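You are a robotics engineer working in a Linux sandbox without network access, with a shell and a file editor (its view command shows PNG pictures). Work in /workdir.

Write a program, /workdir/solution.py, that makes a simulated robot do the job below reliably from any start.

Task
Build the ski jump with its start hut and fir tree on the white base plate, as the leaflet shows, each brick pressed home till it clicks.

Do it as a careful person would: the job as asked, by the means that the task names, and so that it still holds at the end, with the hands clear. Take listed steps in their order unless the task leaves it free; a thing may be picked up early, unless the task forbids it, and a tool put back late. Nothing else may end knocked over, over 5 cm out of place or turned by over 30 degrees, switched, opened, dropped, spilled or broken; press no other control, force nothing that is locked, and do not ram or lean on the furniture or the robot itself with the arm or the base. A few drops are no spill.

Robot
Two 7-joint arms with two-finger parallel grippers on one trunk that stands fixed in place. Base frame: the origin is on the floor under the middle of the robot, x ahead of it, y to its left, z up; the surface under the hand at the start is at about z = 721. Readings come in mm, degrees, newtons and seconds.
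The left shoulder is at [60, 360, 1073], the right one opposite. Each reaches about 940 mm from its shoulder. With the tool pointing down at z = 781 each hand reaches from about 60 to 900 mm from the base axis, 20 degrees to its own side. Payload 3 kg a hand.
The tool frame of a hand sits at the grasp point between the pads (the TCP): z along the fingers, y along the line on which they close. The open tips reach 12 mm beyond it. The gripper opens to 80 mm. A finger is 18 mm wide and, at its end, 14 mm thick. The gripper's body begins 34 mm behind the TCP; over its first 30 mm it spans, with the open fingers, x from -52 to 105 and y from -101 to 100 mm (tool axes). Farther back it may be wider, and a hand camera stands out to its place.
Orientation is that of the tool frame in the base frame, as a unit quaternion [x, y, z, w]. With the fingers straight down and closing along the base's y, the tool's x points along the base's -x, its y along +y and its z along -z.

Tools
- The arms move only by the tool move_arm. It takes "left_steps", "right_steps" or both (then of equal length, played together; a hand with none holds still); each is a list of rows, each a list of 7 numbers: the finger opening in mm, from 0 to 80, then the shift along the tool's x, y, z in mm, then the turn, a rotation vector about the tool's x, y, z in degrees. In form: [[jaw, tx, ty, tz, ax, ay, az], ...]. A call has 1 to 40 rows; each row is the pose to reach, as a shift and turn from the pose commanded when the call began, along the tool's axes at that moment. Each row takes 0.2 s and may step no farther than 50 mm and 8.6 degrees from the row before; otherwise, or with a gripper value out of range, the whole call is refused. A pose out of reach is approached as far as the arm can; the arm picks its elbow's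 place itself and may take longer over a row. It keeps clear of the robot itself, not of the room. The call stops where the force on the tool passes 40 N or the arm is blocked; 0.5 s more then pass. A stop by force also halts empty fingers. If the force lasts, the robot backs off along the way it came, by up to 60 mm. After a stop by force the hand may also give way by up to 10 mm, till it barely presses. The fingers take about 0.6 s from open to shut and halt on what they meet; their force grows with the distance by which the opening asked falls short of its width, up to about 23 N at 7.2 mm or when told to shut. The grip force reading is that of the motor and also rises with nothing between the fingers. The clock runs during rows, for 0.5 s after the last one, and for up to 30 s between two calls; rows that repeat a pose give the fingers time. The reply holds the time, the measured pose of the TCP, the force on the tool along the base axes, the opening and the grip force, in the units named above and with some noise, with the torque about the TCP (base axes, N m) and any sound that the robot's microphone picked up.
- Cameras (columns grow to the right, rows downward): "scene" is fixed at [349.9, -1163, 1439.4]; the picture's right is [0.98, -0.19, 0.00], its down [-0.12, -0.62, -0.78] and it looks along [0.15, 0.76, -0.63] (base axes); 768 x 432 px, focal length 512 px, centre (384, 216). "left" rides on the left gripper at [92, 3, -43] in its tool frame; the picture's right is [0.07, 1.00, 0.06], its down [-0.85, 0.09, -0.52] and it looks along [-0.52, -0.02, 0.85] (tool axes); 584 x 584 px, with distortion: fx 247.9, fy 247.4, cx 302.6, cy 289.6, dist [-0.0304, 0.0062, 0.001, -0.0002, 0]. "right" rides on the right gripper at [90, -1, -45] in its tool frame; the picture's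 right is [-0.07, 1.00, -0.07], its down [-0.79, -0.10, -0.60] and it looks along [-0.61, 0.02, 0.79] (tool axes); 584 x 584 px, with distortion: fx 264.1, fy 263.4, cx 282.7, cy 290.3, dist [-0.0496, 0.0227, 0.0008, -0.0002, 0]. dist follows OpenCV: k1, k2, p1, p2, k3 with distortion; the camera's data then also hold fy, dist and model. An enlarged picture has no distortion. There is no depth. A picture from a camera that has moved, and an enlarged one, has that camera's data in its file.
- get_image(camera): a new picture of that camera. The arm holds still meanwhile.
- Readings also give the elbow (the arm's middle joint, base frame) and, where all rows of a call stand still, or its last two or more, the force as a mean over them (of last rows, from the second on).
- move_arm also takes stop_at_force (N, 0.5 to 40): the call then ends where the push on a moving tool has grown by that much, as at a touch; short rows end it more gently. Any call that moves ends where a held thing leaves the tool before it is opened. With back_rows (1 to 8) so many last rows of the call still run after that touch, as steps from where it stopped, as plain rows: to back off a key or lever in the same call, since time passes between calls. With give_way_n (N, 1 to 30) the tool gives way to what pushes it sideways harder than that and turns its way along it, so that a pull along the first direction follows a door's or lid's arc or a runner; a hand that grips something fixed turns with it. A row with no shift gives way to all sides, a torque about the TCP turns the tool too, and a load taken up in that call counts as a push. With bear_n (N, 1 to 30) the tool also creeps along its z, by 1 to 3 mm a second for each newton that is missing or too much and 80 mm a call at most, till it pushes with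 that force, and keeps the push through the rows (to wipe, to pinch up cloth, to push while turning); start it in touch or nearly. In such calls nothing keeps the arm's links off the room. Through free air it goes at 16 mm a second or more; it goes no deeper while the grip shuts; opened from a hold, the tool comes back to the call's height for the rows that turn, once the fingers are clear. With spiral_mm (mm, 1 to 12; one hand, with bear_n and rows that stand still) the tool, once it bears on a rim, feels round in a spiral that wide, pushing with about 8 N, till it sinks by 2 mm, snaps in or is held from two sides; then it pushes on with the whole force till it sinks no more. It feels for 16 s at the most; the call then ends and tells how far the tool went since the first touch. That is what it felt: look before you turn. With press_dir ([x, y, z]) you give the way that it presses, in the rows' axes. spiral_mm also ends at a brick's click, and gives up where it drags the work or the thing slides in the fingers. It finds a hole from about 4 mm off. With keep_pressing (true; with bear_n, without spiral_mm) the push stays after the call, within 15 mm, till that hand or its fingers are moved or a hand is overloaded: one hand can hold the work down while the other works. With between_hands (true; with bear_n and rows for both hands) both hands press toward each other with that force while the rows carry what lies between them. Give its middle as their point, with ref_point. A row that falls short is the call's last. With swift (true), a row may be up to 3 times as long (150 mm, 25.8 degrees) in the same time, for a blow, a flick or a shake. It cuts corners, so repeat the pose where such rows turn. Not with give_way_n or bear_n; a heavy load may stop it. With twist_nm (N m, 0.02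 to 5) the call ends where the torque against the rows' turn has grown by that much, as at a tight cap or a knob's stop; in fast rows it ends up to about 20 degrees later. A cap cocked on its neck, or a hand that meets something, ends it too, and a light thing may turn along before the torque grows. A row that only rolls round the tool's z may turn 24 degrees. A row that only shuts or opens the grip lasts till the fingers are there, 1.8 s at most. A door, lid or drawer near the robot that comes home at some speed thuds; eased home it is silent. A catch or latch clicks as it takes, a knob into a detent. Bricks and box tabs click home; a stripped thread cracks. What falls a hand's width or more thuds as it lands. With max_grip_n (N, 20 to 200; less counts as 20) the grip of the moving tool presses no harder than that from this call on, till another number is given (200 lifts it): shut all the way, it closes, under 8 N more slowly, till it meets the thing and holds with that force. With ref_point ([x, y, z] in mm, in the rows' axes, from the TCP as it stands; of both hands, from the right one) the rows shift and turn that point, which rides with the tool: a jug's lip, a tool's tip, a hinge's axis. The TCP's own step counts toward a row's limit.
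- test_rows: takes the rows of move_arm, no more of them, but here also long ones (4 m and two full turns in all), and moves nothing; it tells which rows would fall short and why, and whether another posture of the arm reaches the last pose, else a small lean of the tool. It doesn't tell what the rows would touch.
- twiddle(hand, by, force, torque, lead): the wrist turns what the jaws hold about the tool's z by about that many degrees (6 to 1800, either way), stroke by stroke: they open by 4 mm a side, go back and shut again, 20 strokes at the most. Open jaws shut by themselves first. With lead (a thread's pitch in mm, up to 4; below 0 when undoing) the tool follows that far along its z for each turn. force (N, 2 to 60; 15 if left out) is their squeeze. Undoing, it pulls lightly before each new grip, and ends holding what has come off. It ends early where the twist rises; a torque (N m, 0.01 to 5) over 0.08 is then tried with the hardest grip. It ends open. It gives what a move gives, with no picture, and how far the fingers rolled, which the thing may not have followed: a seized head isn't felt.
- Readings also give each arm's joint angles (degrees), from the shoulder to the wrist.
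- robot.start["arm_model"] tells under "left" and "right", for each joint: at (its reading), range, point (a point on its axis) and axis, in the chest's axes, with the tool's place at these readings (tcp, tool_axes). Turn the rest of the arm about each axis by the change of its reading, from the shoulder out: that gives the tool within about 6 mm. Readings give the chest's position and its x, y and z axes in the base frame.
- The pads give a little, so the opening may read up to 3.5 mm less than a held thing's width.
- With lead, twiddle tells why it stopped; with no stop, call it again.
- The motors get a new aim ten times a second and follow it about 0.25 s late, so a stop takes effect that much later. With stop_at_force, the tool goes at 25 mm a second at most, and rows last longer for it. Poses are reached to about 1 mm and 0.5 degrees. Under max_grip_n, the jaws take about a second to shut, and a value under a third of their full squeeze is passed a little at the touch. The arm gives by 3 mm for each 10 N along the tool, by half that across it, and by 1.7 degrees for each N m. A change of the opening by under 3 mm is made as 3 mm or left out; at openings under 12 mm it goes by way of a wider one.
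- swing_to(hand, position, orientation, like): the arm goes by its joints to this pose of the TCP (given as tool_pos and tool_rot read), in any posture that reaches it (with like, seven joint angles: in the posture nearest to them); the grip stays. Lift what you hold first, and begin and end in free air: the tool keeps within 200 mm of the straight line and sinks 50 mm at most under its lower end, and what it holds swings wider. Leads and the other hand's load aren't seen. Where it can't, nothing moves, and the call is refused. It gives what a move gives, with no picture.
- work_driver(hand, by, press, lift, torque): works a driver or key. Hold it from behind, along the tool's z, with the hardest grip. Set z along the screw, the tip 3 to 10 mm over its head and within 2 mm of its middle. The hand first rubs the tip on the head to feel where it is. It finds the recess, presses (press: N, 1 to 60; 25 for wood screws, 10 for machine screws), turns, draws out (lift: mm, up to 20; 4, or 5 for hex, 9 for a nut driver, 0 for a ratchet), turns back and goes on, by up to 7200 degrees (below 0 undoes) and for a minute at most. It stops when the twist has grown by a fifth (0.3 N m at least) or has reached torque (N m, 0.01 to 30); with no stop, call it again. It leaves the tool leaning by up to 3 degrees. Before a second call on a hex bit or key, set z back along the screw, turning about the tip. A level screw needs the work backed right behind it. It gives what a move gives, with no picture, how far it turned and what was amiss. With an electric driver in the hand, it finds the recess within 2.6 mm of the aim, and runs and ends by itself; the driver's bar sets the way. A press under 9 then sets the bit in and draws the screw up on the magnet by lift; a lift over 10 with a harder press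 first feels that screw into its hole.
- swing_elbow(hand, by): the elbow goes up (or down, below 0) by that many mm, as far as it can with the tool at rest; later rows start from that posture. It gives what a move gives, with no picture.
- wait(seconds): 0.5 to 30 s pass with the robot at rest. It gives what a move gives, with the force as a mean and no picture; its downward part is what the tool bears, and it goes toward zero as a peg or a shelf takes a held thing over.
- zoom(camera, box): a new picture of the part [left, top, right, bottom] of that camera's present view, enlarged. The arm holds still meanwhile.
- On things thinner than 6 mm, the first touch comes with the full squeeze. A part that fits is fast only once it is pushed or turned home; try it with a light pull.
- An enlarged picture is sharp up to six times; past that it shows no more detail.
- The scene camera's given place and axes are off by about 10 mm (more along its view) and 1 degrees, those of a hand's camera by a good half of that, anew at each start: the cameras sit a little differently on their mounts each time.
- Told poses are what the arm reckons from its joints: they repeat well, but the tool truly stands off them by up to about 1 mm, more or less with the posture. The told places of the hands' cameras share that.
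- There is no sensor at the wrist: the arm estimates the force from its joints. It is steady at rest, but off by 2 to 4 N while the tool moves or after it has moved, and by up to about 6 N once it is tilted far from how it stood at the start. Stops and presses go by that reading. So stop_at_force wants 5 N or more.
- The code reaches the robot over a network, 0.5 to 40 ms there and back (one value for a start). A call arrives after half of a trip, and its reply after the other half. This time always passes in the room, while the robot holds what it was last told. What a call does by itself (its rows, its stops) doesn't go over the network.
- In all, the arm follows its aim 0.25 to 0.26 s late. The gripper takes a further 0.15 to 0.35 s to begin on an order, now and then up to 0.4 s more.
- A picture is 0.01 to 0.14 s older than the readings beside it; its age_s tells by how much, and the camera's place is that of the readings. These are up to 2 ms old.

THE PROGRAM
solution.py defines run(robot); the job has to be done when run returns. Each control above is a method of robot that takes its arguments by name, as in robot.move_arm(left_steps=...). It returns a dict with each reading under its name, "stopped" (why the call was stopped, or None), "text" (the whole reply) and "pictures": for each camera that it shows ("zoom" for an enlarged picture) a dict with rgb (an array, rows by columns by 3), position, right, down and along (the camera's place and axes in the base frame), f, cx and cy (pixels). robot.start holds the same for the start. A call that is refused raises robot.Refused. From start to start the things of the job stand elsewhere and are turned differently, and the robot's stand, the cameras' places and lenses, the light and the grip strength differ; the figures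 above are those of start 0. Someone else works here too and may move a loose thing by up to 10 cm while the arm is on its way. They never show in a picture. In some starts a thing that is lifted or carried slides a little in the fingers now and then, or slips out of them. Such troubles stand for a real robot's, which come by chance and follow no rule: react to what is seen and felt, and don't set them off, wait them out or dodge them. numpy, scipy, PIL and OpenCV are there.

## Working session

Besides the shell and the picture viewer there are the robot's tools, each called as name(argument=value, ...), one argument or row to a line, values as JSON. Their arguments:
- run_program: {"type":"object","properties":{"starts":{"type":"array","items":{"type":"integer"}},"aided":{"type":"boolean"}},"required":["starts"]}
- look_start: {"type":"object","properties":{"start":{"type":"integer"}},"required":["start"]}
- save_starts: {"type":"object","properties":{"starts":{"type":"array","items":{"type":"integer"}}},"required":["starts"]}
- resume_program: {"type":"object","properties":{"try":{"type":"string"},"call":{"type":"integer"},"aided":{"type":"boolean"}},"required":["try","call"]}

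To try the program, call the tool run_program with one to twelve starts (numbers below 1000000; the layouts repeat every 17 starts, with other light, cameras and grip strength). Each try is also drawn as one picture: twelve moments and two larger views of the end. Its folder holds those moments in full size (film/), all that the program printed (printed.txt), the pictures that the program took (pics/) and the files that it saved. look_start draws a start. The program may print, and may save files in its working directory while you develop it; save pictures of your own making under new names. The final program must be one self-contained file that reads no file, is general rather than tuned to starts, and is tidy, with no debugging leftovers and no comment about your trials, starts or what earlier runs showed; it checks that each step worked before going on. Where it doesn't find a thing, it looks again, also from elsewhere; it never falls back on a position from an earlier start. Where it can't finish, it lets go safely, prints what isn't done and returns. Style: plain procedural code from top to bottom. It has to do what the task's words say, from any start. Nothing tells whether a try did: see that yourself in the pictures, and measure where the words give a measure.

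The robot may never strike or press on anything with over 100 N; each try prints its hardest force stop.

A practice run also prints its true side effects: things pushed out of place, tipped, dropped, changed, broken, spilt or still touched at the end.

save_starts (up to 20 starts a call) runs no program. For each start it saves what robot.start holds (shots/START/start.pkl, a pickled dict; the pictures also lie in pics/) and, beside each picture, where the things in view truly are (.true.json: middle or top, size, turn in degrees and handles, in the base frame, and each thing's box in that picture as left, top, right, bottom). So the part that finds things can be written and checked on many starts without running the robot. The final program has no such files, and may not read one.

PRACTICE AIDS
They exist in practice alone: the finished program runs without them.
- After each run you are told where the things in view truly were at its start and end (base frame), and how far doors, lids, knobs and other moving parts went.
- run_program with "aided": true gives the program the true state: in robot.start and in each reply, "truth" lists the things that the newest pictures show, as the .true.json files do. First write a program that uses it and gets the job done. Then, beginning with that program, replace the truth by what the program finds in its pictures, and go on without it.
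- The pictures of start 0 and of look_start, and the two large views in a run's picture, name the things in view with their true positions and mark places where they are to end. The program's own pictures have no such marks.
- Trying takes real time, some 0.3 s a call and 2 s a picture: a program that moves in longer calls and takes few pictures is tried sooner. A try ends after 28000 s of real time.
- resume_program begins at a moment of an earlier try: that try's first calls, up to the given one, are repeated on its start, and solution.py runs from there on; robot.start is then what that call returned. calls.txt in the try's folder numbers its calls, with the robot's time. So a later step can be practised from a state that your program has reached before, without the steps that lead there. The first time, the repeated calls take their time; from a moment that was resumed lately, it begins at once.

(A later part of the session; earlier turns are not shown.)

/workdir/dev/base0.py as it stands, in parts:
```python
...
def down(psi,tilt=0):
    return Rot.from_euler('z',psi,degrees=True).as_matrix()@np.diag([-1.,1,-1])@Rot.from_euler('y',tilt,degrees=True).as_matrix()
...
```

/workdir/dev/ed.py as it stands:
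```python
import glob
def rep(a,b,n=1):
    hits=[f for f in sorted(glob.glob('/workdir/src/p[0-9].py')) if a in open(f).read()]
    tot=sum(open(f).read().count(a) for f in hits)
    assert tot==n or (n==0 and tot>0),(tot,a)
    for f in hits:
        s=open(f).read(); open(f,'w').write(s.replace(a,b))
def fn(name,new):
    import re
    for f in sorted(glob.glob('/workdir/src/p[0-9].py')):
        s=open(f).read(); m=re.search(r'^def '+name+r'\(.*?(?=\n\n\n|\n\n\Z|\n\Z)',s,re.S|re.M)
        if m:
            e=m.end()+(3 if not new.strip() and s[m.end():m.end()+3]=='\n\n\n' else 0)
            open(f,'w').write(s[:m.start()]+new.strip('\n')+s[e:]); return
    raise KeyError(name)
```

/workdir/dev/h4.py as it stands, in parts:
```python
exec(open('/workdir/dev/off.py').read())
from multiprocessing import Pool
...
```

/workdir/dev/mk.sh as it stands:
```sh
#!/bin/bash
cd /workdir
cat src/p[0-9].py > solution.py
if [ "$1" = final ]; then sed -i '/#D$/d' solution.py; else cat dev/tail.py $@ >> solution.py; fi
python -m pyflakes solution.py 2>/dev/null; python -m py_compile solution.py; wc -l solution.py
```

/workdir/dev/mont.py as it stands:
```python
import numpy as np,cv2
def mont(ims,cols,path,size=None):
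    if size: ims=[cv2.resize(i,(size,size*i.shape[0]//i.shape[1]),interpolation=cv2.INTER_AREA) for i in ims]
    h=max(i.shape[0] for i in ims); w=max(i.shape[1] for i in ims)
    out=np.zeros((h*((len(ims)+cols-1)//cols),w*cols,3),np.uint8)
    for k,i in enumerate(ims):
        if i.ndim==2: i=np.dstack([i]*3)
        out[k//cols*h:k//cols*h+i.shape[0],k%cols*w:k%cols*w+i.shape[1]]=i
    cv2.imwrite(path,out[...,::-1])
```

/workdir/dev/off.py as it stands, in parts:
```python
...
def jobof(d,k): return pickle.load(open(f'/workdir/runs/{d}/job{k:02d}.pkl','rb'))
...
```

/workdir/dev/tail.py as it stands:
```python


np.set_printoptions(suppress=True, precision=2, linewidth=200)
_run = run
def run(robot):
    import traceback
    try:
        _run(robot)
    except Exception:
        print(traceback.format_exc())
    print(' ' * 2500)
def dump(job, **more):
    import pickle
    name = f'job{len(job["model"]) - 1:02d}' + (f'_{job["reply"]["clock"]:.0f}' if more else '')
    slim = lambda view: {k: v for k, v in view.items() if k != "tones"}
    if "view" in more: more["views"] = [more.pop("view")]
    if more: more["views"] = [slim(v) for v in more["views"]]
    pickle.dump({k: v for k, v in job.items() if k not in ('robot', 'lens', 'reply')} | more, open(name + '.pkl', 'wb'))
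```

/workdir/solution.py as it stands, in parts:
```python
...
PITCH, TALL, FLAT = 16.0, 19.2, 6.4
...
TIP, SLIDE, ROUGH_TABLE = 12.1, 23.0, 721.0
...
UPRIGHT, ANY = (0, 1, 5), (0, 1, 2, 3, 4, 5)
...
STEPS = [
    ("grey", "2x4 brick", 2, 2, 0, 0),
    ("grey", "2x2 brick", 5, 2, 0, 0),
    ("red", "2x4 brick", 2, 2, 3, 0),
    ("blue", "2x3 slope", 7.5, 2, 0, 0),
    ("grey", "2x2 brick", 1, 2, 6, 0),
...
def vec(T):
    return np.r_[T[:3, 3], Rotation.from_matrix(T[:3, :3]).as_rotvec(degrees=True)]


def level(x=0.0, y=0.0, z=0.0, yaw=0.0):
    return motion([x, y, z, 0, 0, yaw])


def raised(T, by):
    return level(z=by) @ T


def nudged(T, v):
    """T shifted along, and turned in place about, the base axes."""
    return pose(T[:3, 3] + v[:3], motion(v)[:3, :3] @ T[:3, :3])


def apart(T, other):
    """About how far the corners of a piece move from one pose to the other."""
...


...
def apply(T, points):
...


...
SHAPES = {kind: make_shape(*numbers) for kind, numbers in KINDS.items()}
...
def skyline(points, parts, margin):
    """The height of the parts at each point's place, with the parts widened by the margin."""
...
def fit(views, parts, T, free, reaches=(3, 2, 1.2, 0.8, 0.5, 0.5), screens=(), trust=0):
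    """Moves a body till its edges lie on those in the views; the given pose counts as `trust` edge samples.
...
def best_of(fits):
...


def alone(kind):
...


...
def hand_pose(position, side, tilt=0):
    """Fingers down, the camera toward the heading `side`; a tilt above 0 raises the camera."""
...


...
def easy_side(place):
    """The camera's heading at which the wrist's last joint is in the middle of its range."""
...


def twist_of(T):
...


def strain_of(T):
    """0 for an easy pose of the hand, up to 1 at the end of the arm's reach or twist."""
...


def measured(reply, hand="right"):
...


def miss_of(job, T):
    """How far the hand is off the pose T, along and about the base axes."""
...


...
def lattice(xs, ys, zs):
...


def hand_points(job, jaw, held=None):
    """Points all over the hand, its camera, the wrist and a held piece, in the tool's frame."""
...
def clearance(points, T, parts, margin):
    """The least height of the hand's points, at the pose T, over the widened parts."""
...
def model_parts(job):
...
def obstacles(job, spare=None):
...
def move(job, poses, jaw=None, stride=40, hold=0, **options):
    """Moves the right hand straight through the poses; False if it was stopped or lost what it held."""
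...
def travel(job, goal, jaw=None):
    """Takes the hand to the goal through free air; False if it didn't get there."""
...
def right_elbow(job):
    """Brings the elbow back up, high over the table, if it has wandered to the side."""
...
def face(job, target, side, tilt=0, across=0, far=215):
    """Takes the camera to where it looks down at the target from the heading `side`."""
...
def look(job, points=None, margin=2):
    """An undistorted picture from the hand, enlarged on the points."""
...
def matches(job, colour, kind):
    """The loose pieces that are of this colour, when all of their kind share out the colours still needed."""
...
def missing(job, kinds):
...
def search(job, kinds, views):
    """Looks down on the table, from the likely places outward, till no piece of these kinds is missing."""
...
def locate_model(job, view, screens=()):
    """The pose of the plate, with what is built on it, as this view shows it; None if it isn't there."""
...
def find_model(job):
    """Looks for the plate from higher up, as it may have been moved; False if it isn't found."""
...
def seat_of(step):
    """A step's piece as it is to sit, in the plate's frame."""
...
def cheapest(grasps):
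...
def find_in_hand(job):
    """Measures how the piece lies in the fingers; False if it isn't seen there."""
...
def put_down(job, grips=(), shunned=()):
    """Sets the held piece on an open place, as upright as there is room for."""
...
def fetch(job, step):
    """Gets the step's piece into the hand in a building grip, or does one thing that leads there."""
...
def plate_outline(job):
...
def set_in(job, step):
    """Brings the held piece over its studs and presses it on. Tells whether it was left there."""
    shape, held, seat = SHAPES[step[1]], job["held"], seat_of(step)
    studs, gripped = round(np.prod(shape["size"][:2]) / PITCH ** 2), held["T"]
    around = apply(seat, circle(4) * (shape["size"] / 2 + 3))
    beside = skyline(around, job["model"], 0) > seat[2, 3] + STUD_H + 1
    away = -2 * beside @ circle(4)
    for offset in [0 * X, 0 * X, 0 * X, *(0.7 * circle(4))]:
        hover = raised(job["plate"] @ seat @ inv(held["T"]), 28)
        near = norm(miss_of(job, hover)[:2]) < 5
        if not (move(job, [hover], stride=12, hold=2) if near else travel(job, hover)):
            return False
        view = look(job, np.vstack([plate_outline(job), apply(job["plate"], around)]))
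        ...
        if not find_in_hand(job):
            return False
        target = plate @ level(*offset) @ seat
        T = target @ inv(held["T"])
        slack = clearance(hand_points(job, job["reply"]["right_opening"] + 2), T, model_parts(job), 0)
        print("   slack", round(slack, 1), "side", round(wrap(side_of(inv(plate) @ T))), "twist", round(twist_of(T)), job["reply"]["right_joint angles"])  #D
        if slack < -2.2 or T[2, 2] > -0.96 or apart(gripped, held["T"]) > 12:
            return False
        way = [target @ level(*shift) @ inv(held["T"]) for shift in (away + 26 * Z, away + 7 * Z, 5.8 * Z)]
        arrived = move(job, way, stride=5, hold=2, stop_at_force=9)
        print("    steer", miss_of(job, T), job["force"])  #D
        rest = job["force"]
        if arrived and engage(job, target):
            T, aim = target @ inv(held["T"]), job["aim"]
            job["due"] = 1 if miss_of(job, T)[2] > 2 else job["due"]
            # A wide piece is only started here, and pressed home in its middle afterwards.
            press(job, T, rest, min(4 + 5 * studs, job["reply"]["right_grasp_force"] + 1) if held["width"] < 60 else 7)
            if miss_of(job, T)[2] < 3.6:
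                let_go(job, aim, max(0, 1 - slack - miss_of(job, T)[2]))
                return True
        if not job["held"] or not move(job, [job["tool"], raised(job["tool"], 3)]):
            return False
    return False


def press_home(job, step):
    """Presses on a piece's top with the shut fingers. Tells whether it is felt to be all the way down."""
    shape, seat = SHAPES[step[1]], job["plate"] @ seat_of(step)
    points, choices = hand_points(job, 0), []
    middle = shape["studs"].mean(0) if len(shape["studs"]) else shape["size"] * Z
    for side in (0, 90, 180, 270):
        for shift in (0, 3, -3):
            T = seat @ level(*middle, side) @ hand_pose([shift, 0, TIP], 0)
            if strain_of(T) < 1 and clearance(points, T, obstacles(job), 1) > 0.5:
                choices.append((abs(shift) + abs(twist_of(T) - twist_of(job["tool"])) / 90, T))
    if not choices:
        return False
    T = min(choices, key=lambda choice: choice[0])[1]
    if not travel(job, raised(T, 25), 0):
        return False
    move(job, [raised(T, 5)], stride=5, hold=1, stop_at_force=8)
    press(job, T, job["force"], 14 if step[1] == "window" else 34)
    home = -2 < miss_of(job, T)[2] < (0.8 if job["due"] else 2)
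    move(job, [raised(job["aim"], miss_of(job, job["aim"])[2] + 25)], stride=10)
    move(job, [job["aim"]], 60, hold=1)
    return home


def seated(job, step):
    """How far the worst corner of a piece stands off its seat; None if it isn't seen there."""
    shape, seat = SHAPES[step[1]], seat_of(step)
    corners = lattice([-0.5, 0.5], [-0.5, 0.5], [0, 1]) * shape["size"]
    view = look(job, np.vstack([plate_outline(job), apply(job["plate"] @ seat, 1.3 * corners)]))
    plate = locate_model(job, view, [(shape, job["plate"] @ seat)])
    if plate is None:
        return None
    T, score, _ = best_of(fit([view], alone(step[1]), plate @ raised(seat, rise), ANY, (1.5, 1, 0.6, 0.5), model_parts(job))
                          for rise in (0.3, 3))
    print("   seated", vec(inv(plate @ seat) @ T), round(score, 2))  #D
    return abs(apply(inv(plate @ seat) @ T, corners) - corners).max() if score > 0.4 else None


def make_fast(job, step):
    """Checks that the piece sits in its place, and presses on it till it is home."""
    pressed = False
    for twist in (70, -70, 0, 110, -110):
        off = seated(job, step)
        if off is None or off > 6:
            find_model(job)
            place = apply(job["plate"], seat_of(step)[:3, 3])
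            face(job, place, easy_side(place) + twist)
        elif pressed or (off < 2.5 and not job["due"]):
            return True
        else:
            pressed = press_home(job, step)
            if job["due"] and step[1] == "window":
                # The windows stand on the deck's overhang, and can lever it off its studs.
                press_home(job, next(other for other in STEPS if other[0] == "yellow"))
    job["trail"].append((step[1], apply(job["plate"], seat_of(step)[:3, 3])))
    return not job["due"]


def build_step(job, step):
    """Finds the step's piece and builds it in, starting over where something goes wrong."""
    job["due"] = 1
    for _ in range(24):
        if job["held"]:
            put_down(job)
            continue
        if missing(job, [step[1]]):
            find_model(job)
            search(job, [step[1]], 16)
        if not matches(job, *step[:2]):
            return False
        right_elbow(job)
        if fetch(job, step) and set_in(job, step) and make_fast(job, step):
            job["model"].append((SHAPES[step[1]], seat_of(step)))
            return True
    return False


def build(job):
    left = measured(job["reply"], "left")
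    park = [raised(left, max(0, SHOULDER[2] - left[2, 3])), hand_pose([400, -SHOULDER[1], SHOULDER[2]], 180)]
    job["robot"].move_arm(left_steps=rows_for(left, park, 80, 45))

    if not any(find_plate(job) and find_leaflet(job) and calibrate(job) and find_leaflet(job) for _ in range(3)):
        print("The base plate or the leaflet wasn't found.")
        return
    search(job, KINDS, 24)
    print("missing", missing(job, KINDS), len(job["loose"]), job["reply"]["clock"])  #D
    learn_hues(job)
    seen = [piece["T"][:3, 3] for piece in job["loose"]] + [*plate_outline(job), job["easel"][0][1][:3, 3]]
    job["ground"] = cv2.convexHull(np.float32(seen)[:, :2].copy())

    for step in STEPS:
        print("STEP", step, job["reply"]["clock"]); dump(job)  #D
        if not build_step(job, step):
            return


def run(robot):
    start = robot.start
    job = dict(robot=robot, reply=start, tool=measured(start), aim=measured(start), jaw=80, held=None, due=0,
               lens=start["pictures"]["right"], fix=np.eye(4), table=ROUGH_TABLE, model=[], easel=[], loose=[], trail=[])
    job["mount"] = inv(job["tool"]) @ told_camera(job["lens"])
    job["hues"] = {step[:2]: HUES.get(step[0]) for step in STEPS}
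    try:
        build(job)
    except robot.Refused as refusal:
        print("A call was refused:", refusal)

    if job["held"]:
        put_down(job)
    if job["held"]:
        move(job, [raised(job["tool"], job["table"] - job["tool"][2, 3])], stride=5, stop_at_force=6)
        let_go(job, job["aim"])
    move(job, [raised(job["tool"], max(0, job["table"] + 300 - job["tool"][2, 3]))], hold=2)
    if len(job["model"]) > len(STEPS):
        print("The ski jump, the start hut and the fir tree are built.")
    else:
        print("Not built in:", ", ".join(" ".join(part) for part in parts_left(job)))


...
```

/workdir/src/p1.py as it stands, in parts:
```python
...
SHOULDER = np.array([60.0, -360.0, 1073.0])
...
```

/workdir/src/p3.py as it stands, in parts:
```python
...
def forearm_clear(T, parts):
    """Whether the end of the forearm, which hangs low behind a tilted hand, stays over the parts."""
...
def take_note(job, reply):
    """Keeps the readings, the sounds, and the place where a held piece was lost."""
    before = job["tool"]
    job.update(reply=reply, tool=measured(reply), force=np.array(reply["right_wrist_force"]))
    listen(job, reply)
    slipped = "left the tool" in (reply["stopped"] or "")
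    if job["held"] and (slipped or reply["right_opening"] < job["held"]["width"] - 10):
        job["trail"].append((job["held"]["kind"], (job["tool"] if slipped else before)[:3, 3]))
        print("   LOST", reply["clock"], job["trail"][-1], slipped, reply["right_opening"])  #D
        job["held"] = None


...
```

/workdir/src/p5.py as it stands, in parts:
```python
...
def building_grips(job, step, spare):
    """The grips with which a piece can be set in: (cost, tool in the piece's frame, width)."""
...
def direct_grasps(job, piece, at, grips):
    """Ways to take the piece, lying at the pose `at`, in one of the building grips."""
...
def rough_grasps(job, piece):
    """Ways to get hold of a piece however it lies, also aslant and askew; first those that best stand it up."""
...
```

```bash
cd /workdir && cat > /tmp/e1.py <<'EOF'
exec(open('/workdir/dev/ed.py').read())
fn('engage', '''
def stud_count(shape):
    """How many studs a piece covers."""
    return round(np.prod(shape["size"][:2]) / PITCH ** 2)


def engage(job, target, clear):
    """Dabs the held piece down from that height till it sinks onto its studs instead of resting on their tops."""
    held = job["held"]
    aim = T = target @ inv(held["T"])
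    for limit in (3.6, 3.6, 5.2):
        aim = nudged(aim, -0.5 * miss_of(job, T) * [1, 1, 0, 1, 1, 1])
        move(job, [raised(aim, height) for height in (clear, clear, 4.5, 3.5, 2.2, 0.8)])
        print("    dab", miss_of(job, T), job["force"], "aim", aim[:2, 3] - T[:2, 3])  #D
        if job["held"] and miss_of(job, T)[2] < limit:
            return True
        if not job["held"] or not find_in_hand(job):
            return False
        if apart(target, T @ held["T"]) > 1.3:
            off = miss_of(job, target @ inv(held["T"]))
            return norm(off[:2]) < 1.5 and off[2] < 3.6
    return False
''')
fn('press', '''
def press(job, T, rest, most, firmly=False):
    """Pushes down toward T, free of side load, till the force is that much over the rest or, unless firmly, it clicks."""
    most = min(most, 35 - rest[2])
    while (firmly or not job["clicked"] or miss_of(job, T)[2] > 2) and not job["reply"]["stopped"]:
        load = job["force"] - rest
        if load[2] > most - 1 or job["aim"][2, 3] < T[2, 3] - 13:
            break
        move(job, [level(*load[:2] / 8, -min(1.8, (most + 1 - load[2]) / 3)) @ job["aim"]])
        print("    press", round(job["aim"][2, 3] - T[2, 3], 1), miss_of(job, T), job["force"] - rest)  #D
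''')
rep('''    studs, gripped = round(np.prod(shape["size"][:2]) / PITCH ** 2), held["T"]
''','''    gripped, clear = held["T"], 5.4 + seat[2, 3] / 150
''')
rep('''        way = [target @ level(*shift) @ inv(held["T"]) for shift in (away + 26 * Z, away + 7 * Z, 5.8 * Z)]
        arrived = move(job, way, stride=5, hold=2, stop_at_force=9)
''','''        shifts = away + 26 * Z, away + 7 * Z, away + clear * Z, away + clear * Z, clear * Z
        way = [target @ level(*shift) @ inv(held["T"]) for shift in shifts]
        arrived = move(job, way, stride=5, hold=2, stop_at_force=9)
''')
rep('''        if arrived and engage(job, target):
            T, aim = target @ inv(held["T"]), job["aim"]
            job["due"] = 1 if miss_of(job, T)[2] > 2 else job["due"]
            # A wide piece is only started here, and pressed home in its middle afterwards.
            press(job, T, rest, min(4 + 5 * studs, job["reply"]["right_grasp_force"] + 1) if held["width"] < 60 else 7)
            if miss_of(job, T)[2] < 3.6:
''','''        if arrived and engage(job, target, clear):
            T, aim = target @ inv(held["T"]), job["aim"]
            job["clicked"] &= miss_of(job, T)[2] < 2
            # A wide piece is only started here, and pressed home in its middle afterwards.
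            most = 4 + 5 * stud_count(shape) if held["width"] < 60 else 7
            press(job, T, rest, min(most, job["reply"]["right_grasp_force"] + 1))
            if job["clicked"] or miss_of(job, T)[2] < 3.6:
''')
fn('press_home', '''
def pressing_poses(shape):
    """For each spot of a piece that is worth pressing, the poses in which the shut fingers touch it."""
    if shape["form"] == "tile":
        return [[hand_pose(FLAT * Z, side, 30) @ level(9, 0, -TIP) for side in (90, 270)]]
    on_studs = [hand_pose(shape["studs"].mean(0), side) @ level(shift, 0, -TIP)
                for shift in (0, 3, -3) for side in (0, 90, 180, 270)]
    if shape["form"] != "slope":
        return [on_studs]
    middle = skyline(np.zeros((1, 3)), [(shape, np.eye(4))], 0)[0] * Z
    return [[hand_pose(middle + [8.2, 0, TIP], side) for side in (0, 180)], on_studs]


def press_on(job, step, poses, firmly):
    """Presses on a built piece in one of the poses. Tells whether it is felt to be down; None if it is out of reach."""
    for _ in range(3):
        seat = job["plate"] @ seat_of(step)
        others = [part for part in obstacles(job) if apart(part[1], seat) > 1]
        free = [dict(G=G, cost=3 * (k > 3) + abs(twist_of(seat @ G) - twist_of(job["tool"])) / 90)
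                for k, G in enumerate(poses) if strain_of(seat @ G) < 1 and forearm_clear(seat @ G, others)
                and clearance(hand_points(job, 0), seat @ G, others, 1.5) > 0.5]
        if not free:
            return None
        G = cheapest(free)[0]["G"]
        if not travel(job, raised(seat @ G, 25), 0):
            return None
        if locate_model(job, look(job, np.vstack([plate_outline(job), seat[:3, 3]]))) is None:
            find_model(job)
        elif apart(seat, job["plate"] @ seat_of(step)) < 4:
            T = job["plate"] @ seat_of(step) @ G
            move(job, [raised(T, 22), raised(T, 5)], stride=5, hold=1, stop_at_force=8)
            most = 14 if step[1] == "window" else min(10 + 5 * stud_count(SHAPES[step[1]]), 34)
            press(job, T, job["force"], most, firmly)
            height = miss_of(job, T)[2]
            move(job, [raised(T, height), raised(T, height + 25)], stride=10)
            return -2 < height < (2 if job["clicked"] else 0.8)
    return None


def press_home(job, step, firmly):
    """Presses on one spot of a piece after the other till it clicks, or firmly on all. Tells whether it is down."""
    home = None
    for poses in pressing_poses(SHAPES[step[1]]):
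        if firmly or not (home and job["clicked"]):
            print("   PRESS", step, firmly, job["reply"]["clock"])  #D
            felt = press_on(job, step, poses, firmly)
            home = home if felt is None else felt
    return home


def firm_up(job, steps, pops):
    """A pop tells that some brick has come loose: presses these pieces on again if more than so many were heard."""
    for _ in range(3):
        if job["pops"] > pops:
            pops = job["pops"]
            print("CHECK firm up", len(steps), pops)  #D
            for step in reversed(steps):
                # The windows stand on the deck's overhang, and would lever it off; the roof presses them on.
                if step[1] != "window":
                    press_home(job, step, True)
''')
fn('seated', '''
def seated(job, step):
    """How far the worst corner of the newest piece stands off its seat; None if it isn't seen there."""
    seat = seat_of(step)
    corners = lattice([-0.5, 0.5], [-0.5, 0.5], [0, 1]) * SHAPES[step[1]]["size"]
    view = look(job, np.vstack([plate_outline(job), apply(job["plate"] @ seat, 1.3 * corners)]))
    plate = locate_model(job, view)
    if plate is None:
        return None
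    T, score, _ = best_of(fit([view], alone(step[1]), plate @ raised(seat, rise), ANY, (1.5, 1, 0.6, 0.5),
                              model_parts(job)[:-1]) for rise in (0.3, 3))
    print("   seated", vec(inv(plate @ seat) @ T), round(score, 2))  #D
    return abs(apply(inv(plate @ seat) @ T, corners) - corners).max() if score > 0.4 else None
''')
fn('make_fast', '''
def make_fast(job, step):
    """Checks that the newest piece sits in its place, and presses on it till it has clicked home."""
    presses = 0
    for twist in (70, -70, 0, 110, -110, 35):
        off = seated(job, step)
        if off is None or off > 6:
            find_model(job)
            place = apply(job["plate"], seat_of(step)[:3, 3])
            face(job, place, easy_side(place) + twist)
        elif presses > 1 or (job["clicked"] and (presses or off < 2.5)):
            if not job["clicked"]: print("CHECK no click")  #D
            return True
        else:
            home = press_home(job, step, job["clicked"])
            if home is not None:
                job["clicked"] &= home
                presses += home
                move(job, [job["aim"]], 60, hold=1)
    job["trail"].append((step[1], apply(job["plate"], seat_of(step)[:3, 3])))
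    return job["clicked"]
''')
fn('build_step', '''
def build_step(job, step):
    """Finds the step's piece and builds it in, starting over where something goes wrong."""
    job.update(tried=[], clicked=False)
    for _ in range(24):
        if job["held"]:
            put_down(job)
            continue
        if missing(job, [step[1]]):
            find_model(job)
            search(job, [step[1]], 16)
        if not matches(job, *step[:2]):
            return False
        right_elbow(job, 55)
        if fetch(job, step) and set_in(job, step):
            job["model"].append((SHAPES[step[1]], seat_of(step)))
            if make_fast(job, step):
                return True
            job["model"].pop()
    return False
''')
rep('''    for step in STEPS:
        print("STEP", step, job["reply"]["clock"]); dump(job)  #D
        if not build_step(job, step):
            return
''','''    for count, step in enumerate(STEPS, 1):
        print("STEP", step, job["reply"]["clock"]); dump(job)  #D
        pops = job["pops"]
        if not build_step(job, step):
            return
        firm_up(job, [other for other in STEPS[:count] if norm((seat_of(other) - seat_of(step))[:2, 3]) < 50], pops)
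    firm_up(job, STEPS, 0)
    final_check(job)  #D
''')
rep('''    job = dict(robot=robot, reply=start, tool=measured(start), aim=measured(start), jaw=80, held=None, due=0,
               lens=start["pictures"]["right"], fix=np.eye(4), table=ROUGH_TABLE, model=[], easel=[], loose=[], trail=[])
''','''    job = dict(robot=robot, reply=start, tool=measured(start), aim=measured(start), jaw=80, held=None,
               clicked=False, pops=0, lens=start["pictures"]["right"], fix=np.eye(4), table=ROUGH_TABLE,
               model=[], easel=[], loose=[], trail=[], tried=[])
''')
EOF
python /tmp/e1.py && cat >> dev/tail.py <<'EOF'
def final_check(job):
    pass
EOF
cat > dev/round.py <<'EOF'
def final_check(job):
    print("STEP ('check', 'check', 'round')", job["reply"]["clock"])
    for step in reversed(STEPS):
        if step[1] != "window":
            job["clicked"] = False
            home = press_home(job, step, True)
            if job["clicked"]: print("CHECK hidden click", step)
EOF
dev/mk.sh dev/round.py; grep -n '"due"' solution.py; awk 'length>120 && !/#D$/ {print FILENAME": "FNR": "$0}' src/p*.py; cat dev/off.py
```

```text
1581 solution.py
src/p2.py: 83:             change = -np.linalg.solve(weighted @ slopes + (trust + 0.05) * np.eye(len(axes)), weighted @ error + trust * drift)
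src/p4.py: 7:                          ((-210, 0), (210, 0), (210, 300), (-210, 300))], np.cross(X, CARD_UP), -0.1, 0, 6)[0], solids=[])
src/p4.py: 14:     lit = cv2.morphologyEx(cv2.GaussianBlur(view["rgb"].astype(np.float32), (0, 0), 1), cv2.MORPH_CLOSE, np.ones((9, 9)))
src/p4.py: 115:     (_, share, n), (_, rest_share, rest) = (fit([view], job["model"], job["plate"], UPRIGHT, (2, 1.2, 0.8, 0.6), screens)
src/p4.py: 227:     return [other for other in job["loose"] if sunk_in(piece, parts_of([other]), 3) or sunk_in(other, parts_of([piece]), 3)]
src/p4.py: 300:     one_stud_off = [fit([view], job["model"], T @ level(*shift), UPRIGHT, [0.4], screens) for shift in PITCH * circle(4)]
src/p4.py: 315:         fits = [fit([view], job["model"], guess["T"] @ level(yaw=0 if guess["T"][:, 0] @ last[:, 0] > 0 else 180), UPRIGHT)
src/p5.py: 52:                 grasps.append(dict(piece=piece, G=level(yaw=turn) @ G, held=inv(G), width=width, jaw=room[0], cost=cost))
src/p5.py: 85:         for tilt, shift, rise in product((0, 15, 25, 35, 45, -12, -20, -27), (0, end, -end), (1.5, 4, 7, 10, 14, 20, 27, 35)):
src/p6.py: 32:     """Pushes down toward T, free of side load, till the force is that much over the rest or, unless firmly, it clicks."""
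import glob,json,time,pickle,sys
for f in sorted(glob.glob('/workdir/src/p[0-9].py')): exec(compile(open(f).read(),f,'exec'))
exec(open('/workdir/dev/mont.py').read())
sys.path.insert(0,'/workdir')
from truth import truth
np.set_printoptions(suppress=True,precision=2,linewidth=170)
def load(f):
    p=json.load(open(f[:-4]+'.json')); p['rgb']=np.ascontiguousarray(cv2.imread(f)[...,::-1]); return make_view(p)
def zooms(d): return [load(f) for f in sorted(glob.glob(f'/workdir/runs/{d}/pics/*_zoom.png'))]
def draw(view,parts,zoom=1,col=(0,255,255),im=None):
    if im is None: im=cv2.resize(view['rgb'],None,fx=zoom,fy=zoom,interpolation=cv2.INTER_CUBIC)
    if parts:
      uv=pixels(view,seen_edges(parts,view['cam'][:3,3],view['screens'])[:,:3])
      for u in (uv+.5)*zoom-.5:
        if abs(u).max()<5000: cv2.circle(im,tuple(int(a) for a in np.round(u*8)),6,col,-1,cv2.LINE_AA,3)
    return im
import re
def calls(d): return [(int(a),float(b),c) for a,b,c in re.findall(r'(\d+) ([\d.]+) s (\w+)',open(f'/workdir/runs/{d}/calls.txt').read())]
def jobof(d,k): return pickle.load(open(f'/workdir/runs/{d}/job{k:02d}.pkl','rb'))
def zfile(d,n): return sorted(glob.glob(f'/workdir/runs/{d}/pics/*_zoom.png'),key=lambda f:int(f.split('/')[-1].split('_')[0]))[n]
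def zview(d,n,job,jaw=40,mg=2):
    v=load(zfile(d,n)); v['tool']=v['told']@inv(job['mount']); v['cam']=v['told']@job['fix']; v['screens']=[(hand_shape(jaw,mg),v['tool'])]; return v
def step_zoom(d):
    clocks=[float(l.split()[-1]) for l in open(f'/workdir/runs/{d}/printed.txt') if l.startswith('STEP')]
    C=calls(d); out=[]
    for c in clocks:
        k=max(i for i,a in enumerate(C) if a[1]<=c+.051 and a[2]=='move_arm')
        out.append(sum(a[2]=='zoom' for a in C[:k+2])-1)
    return out
def at_time(d,t0,t1):
    return [zfile(d,k) for k,t in enumerate([t for n,t,c in calls(d) if c=='zoom']) if t0<=t<=t1]
def show(files,cols=4,size=400): mont([cv2.imread(f)[...,::-1] if isinstance(f,str) else f for f in files],cols,'/tmp/m.png',size)
def case(f):
    job=pickle.load(open(f,'rb')); job.setdefault('hues',{s[:2]:HUES.get(s[0]) for s in STEPS})
    job['views']=[dict(v,tones=make_view(v)['tones']) for v in job.get('views') or [job['view']]]
    return job
def patch(v,p,r=45,zoom=4):
    im=draw(v,parts_of([p]),zoom); u=((pixels(v,middle_of(p))+.5)*zoom).astype(int)
    R=int(r*zoom*v['f']/norm(middle_of(p)-v['cam'][:3,3]))
    im=np.pad(im,((R,R),(R,R),(0,0))); u=np.clip(u,0,584*zoom)
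    return cv2.resize(im[u[1]:u[1]+2*R,u[0]:u[0]+2*R],(400,400),interpolation=cv2.INTER_AREA)
```

```bash
cd /workdir && cat > /tmp/t1.py <<'EOF'
exec(open('/workdir/dev/off.py').read())
job=jobof('031_start113',4); job['lens']=pickle.load(open(glob.glob('/workdir/shots/*/start.pkl')[0],'rb'))['pictures']['right']
job['reply']={'right_opening':60}
full=job['model'][:1]+[(SHAPES[s[1]],seat_of(s)) for s in STEPS]
m0=job['model']
for k,s in enumerate(STEPS):
    out=[]
    for n in (k+2,20):
        job['model']=full[:n]; seat=job['plate']@seat_of(s)
        others=[p for p in obstacles(job) if apart(p[1],seat)>1]
        out.append([''.join('x' if strain_of(seat@G)>=1 else 'f' if not forearm_clear(seat@G,others) else '.' if clearance(hand_points(job,0),seat@G,others,1.5)<=.5 else 'O' for G in P) for P in pressing_poses(SHAPES[s[1]])])
    print(k,s[:2],out)
job['model']=m0
for s in STEPS[4:]:
    ps=matches(job,*s[:2]); 
    job['model']=full[:STEPS.index(s)+1]
    grips=building_grips(job,s,None)
    for p in ps:
        d=direct_grasps(job,p,p['T'],grips); r=rough_grasps(job,p) if not d else []
        print(s[:2],p['T'][:2,3].round(),round(norm(p['T'][:2,3]-SHOULDER[:2])),len(grips),len(d),len(r),[ (p['T']@g['G'])[2,:3].round(2) for g in cheapest(r)[:2]])
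    job['model']=m0
EOF
python /tmp/t1.py
```

```text
0 ('grey', '2x4 brick') [['OxOOOxOOOxOO'], ['.x...x...x..']]
1 ('grey', '2x2 brick') [['OxOOOxOOOxOO'], ['.x...x...x..']]
2 ('red', '2x4 brick') [['OxOOOxOOOxOO'], ['.x...x...x..']]
3 ('blue', '2x3 slope') [['OO', 'O.O.Ox....O.'], ['..', '.....x......']]
4 ('grey', '2x2 brick') [['OxOOOxOOOxOO'], ['.x...x...x..']]
5 ('blue', '2x3 slope') [['OO', 'OxO.Ox...xO.'], ['O.', '.x...x...x..']]
6 ('blue', 'tile') [['O.'], ['.f']]
7 ('blue', '2x3 slope') [['OO', 'OxO.Ox...xO.'], ['.O', '.x...x...x..']]
8 ('yellow', '3x4 plate') [['xOOOxOOOxOOO'], ['x...x...x...']]
9 ('orange', '2x2 slope') [['OO', 'OOOOOOOOOOOO'], ['..', 'OOOOOOOOOOOO']]
10 ('red', 'window') [['OxOOOxOOOxOO'], ['.x...x...x..']]
11 ('red', 'window') [['OxOOOxOOOxOO'], ['.x...x...x..']]
12 ('brown', '2x2 brick') [['OxOOOxOOOxOO'], ['.x...x...x..']]
13 ('black', '2x4 plate') [['xOOOxOOOxOOO'], ['x...x...x...']]
14 ('red', '2x2 slope') [['xO', 'xOOOxOOOxOOO'], ['xO', 'x.O.x...x.O.']]
15 ('red', '2x2 slope') [['Ox', 'O.x.O.x...x.'], ['Ox', 'O.x.O.x...x.']]
16 ('green', '4x4 plate') [['OxOOOxOOOxOO'], ['.x...x...x..']]
17 ('green', '2x2 brick') [['OxOOOxOOOxOO'], ['.x...x...x..']]
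18 ('green', 'round brick') [['OxOOOxOOOxOO'], ['OxOOOxOOOxOO']]
('grey', '2x2 brick') [ 866. -692.] 872 18 0 38 [array([ 0.57,  0.  , -0.82]), array([ 0.57,  0.  , -0.82])]
('blue', '2x3 slope') [ 483. -258.] 435 12 12 0 []
('blue', '2x3 slope') [ 653. -530.] 617 12 0 60 [array([ 0.,  0., -1.]), array([ 0.,  0., -1.])]
('blue', 'tile') [ 433. -218.] 399 2 4 0 []
('blue', '2x3 slope') [ 483. -258.] 435 12 12 0 []
('blue', '2x3 slope') [ 653. -530.] 617 12 0 60 [array([ 0.,  0., -1.]), array([ 0.,  0., -1.])]
('yellow', '3x4 plate') [ 814. -490.] 765 9 12 0 []
('orange', '2x2 slope') [ 572. -117.] 567 12 12 0 []
('red', 'window') [ 692. -506.] 649 6 6 0 []
('red', 'window') [ 514. -105.] 520 6 6 0 []
('red', 'window') [ 692. -506.] 649 6 6 0 []
('red', 'window') [ 514. -105.] 520 6 6 0 []
('brown', '2x2 brick') [ 591. -192.] 557 18 54 0 []
('black', '2x4 plate') [ 339. -126.] 364 9 15 0 []
('red', '2x2 slope') [438. -20.] 508 6 6 0 []
('red', '2x2 slope') [ 761. -545.] 725 6 6 0 []
('red', '2x2 slope') [438. -20.] 508 6 6 0 []
('red', '2x2 slope') [ 761. -545.] 725 6 6 0 []
('green', '4x4 plate') [ 905. -428.] 848 9 0 31 [array([ 0.42,  0.  , -0.91]), array([ 0.57,  0.  , -0.82])]
('green', '2x2 brick') [ 766. -689.] 779 18 72 0 []
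('green', 'round brick') [ 441. -306.] 385 18 24 0 []
```

```bash
cd /workdir && cat > /tmp/t1.py <<'EOF'
exec(open('/workdir/dev/off.py').read())
for d in sorted(glob.glob('/workdir/runs/03[01]_*')):
    job=jobof(d.split('/')[-1],0); job['loose']=[]
    full=job['model'][:1]+[(SHAPES[s[1]],seat_of(s)) for s in STEPS]
    s=STEPS[6]; out=[]
    for n in (8,11,13):
        job['model']=full[:n]; seat=job['plate']@seat_of(s)
        others=[p for p in obstacles(job) if apart(p[1],seat)>1]
        out.append([[(round(strain_of(seat@G),1),int(forearm_clear(seat@G,others)),round(clearance(hand_points(job,0),seat@G,others,1.5),1)) for G in P] for P in pressing_poses(SHAPES[s[1]])][0])
    print(d[-3:],str(out).replace('np.float64',''))
EOF
python /tmp/t1.py
```

```text
102 [[(0, 1, (2.3)), (0, 1, (-1.0))], [(0, 1, (2.3)), (0, 1, (-1.0))], [(0, 1, (2.3)), (0, 0, (-22.7))]]
104 [[(0, 1, (2.3)), (0, 1, (-1.0))], [(0, 1, (2.3)), (0, 1, (-1.0))], [(0, 1, (2.3)), (0, 0, (-22.7))]]
106 [[(0, 1, (2.3)), (0, 1, (-1.0))], [(0, 1, (2.3)), (0, 1, (-1.0))], [(0, 1, (2.3)), (0, 0, (-22.7))]]
107 [[(0, 1, (2.3)), (0, 1, (-1.0))], [(0, 1, (2.3)), (0, 1, (-1.0))], [(0, 1, (2.3)), (0, 0, (-22.7))]]
114 [[(0, 1, (2.3)), (0, 1, (-1.0))], [(0, 1, (2.3)), (0, 1, (-1.0))], [(0, 1, (2.3)), (0, 0, (-22.7))]]
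117 [[(0, 1, (2.3)), (0, 1, (-1.0))], [(0, 1, (2.3)), (0, 1, (-1.0))], [(0, 1, (2.3)), (0, 0, (-22.7))]]
103 [[(0, 1, (2.3)), (0, 1, (-1.0))], [(0, 1, (2.3)), (0, 1, (-1.0))], [(0, 1, (2.3)), (0, 0, (-22.7))]]
105 [[(0, 1, (2.3)), (0, 1, (-1.0))], [(0, 1, (2.3)), (0, 1, (-1.0))], [(0, 1, (2.3)), (0, 0, (-22.7))]]
108 [[(0, 1, (2.3)), (0, 1, (-1.0))], [(0, 1, (2.3)), (0, 1, (-1.0))], [(0, 1, (2.3)), (0, 0, (-22.7))]]
109 [[(0, 1, (2.3)), (0, 1, (-1.0))], [(0, 1, (2.3)), (0, 1, (-1.0))], [(0, 1, (2.3)), (0, 1, (-22.7))]]
110 [[(0, 1, (2.3)), (0, 1, (-1.0))], [(0, 1, (2.3)), (0, 1, (-1.0))], [(0, 1, (2.3)), (0, 1, (-22.7))]]
111 [[(0, 1, (2.3)), ((0.1), 1, (-1.0))], [(0, 1, (2.3)), ((0.1), 1, (-1.0))], [(0, 1, (2.3)), ((0.1), 0, (-22.7))]]
112 [[(0, 1, (2.3)), (0, 1, (-1.0))], [(0, 1, (2.3)), (0, 1, (-1.0))], [(0, 1, (2.3)), (0, 0, (-22.7))]]
113 [[(0, 1, (2.3)), (0, 1, (-1.0))], [(0, 1, (2.3)), (0, 1, (-1.0))], [(0, 1, (2.3)), (0, 0, (-22.7))]]
115 [[(0, 1, (2.3)), (0, 1, (-1.0))], [(0, 1, (2.3)), (0, 1, (-1.0))], [(0, 1, (2.3)), (0, 0, (-22.7))]]
116 [[(0, 1, (2.3)), (0, 1, (-1.0))], [(0, 1, (2.3)), (0, 1, (-1.0))], [(0, 1, (2.3)), (0, 0, (-22.7))]]
118 [[(0, 1, (2.3)), (0, 1, (-1.0))], [(0, 1, (2.3)), (0, 1, (-1.0))], [(0, 1, (2.3)), (0, 0, (-22.7))]]
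```

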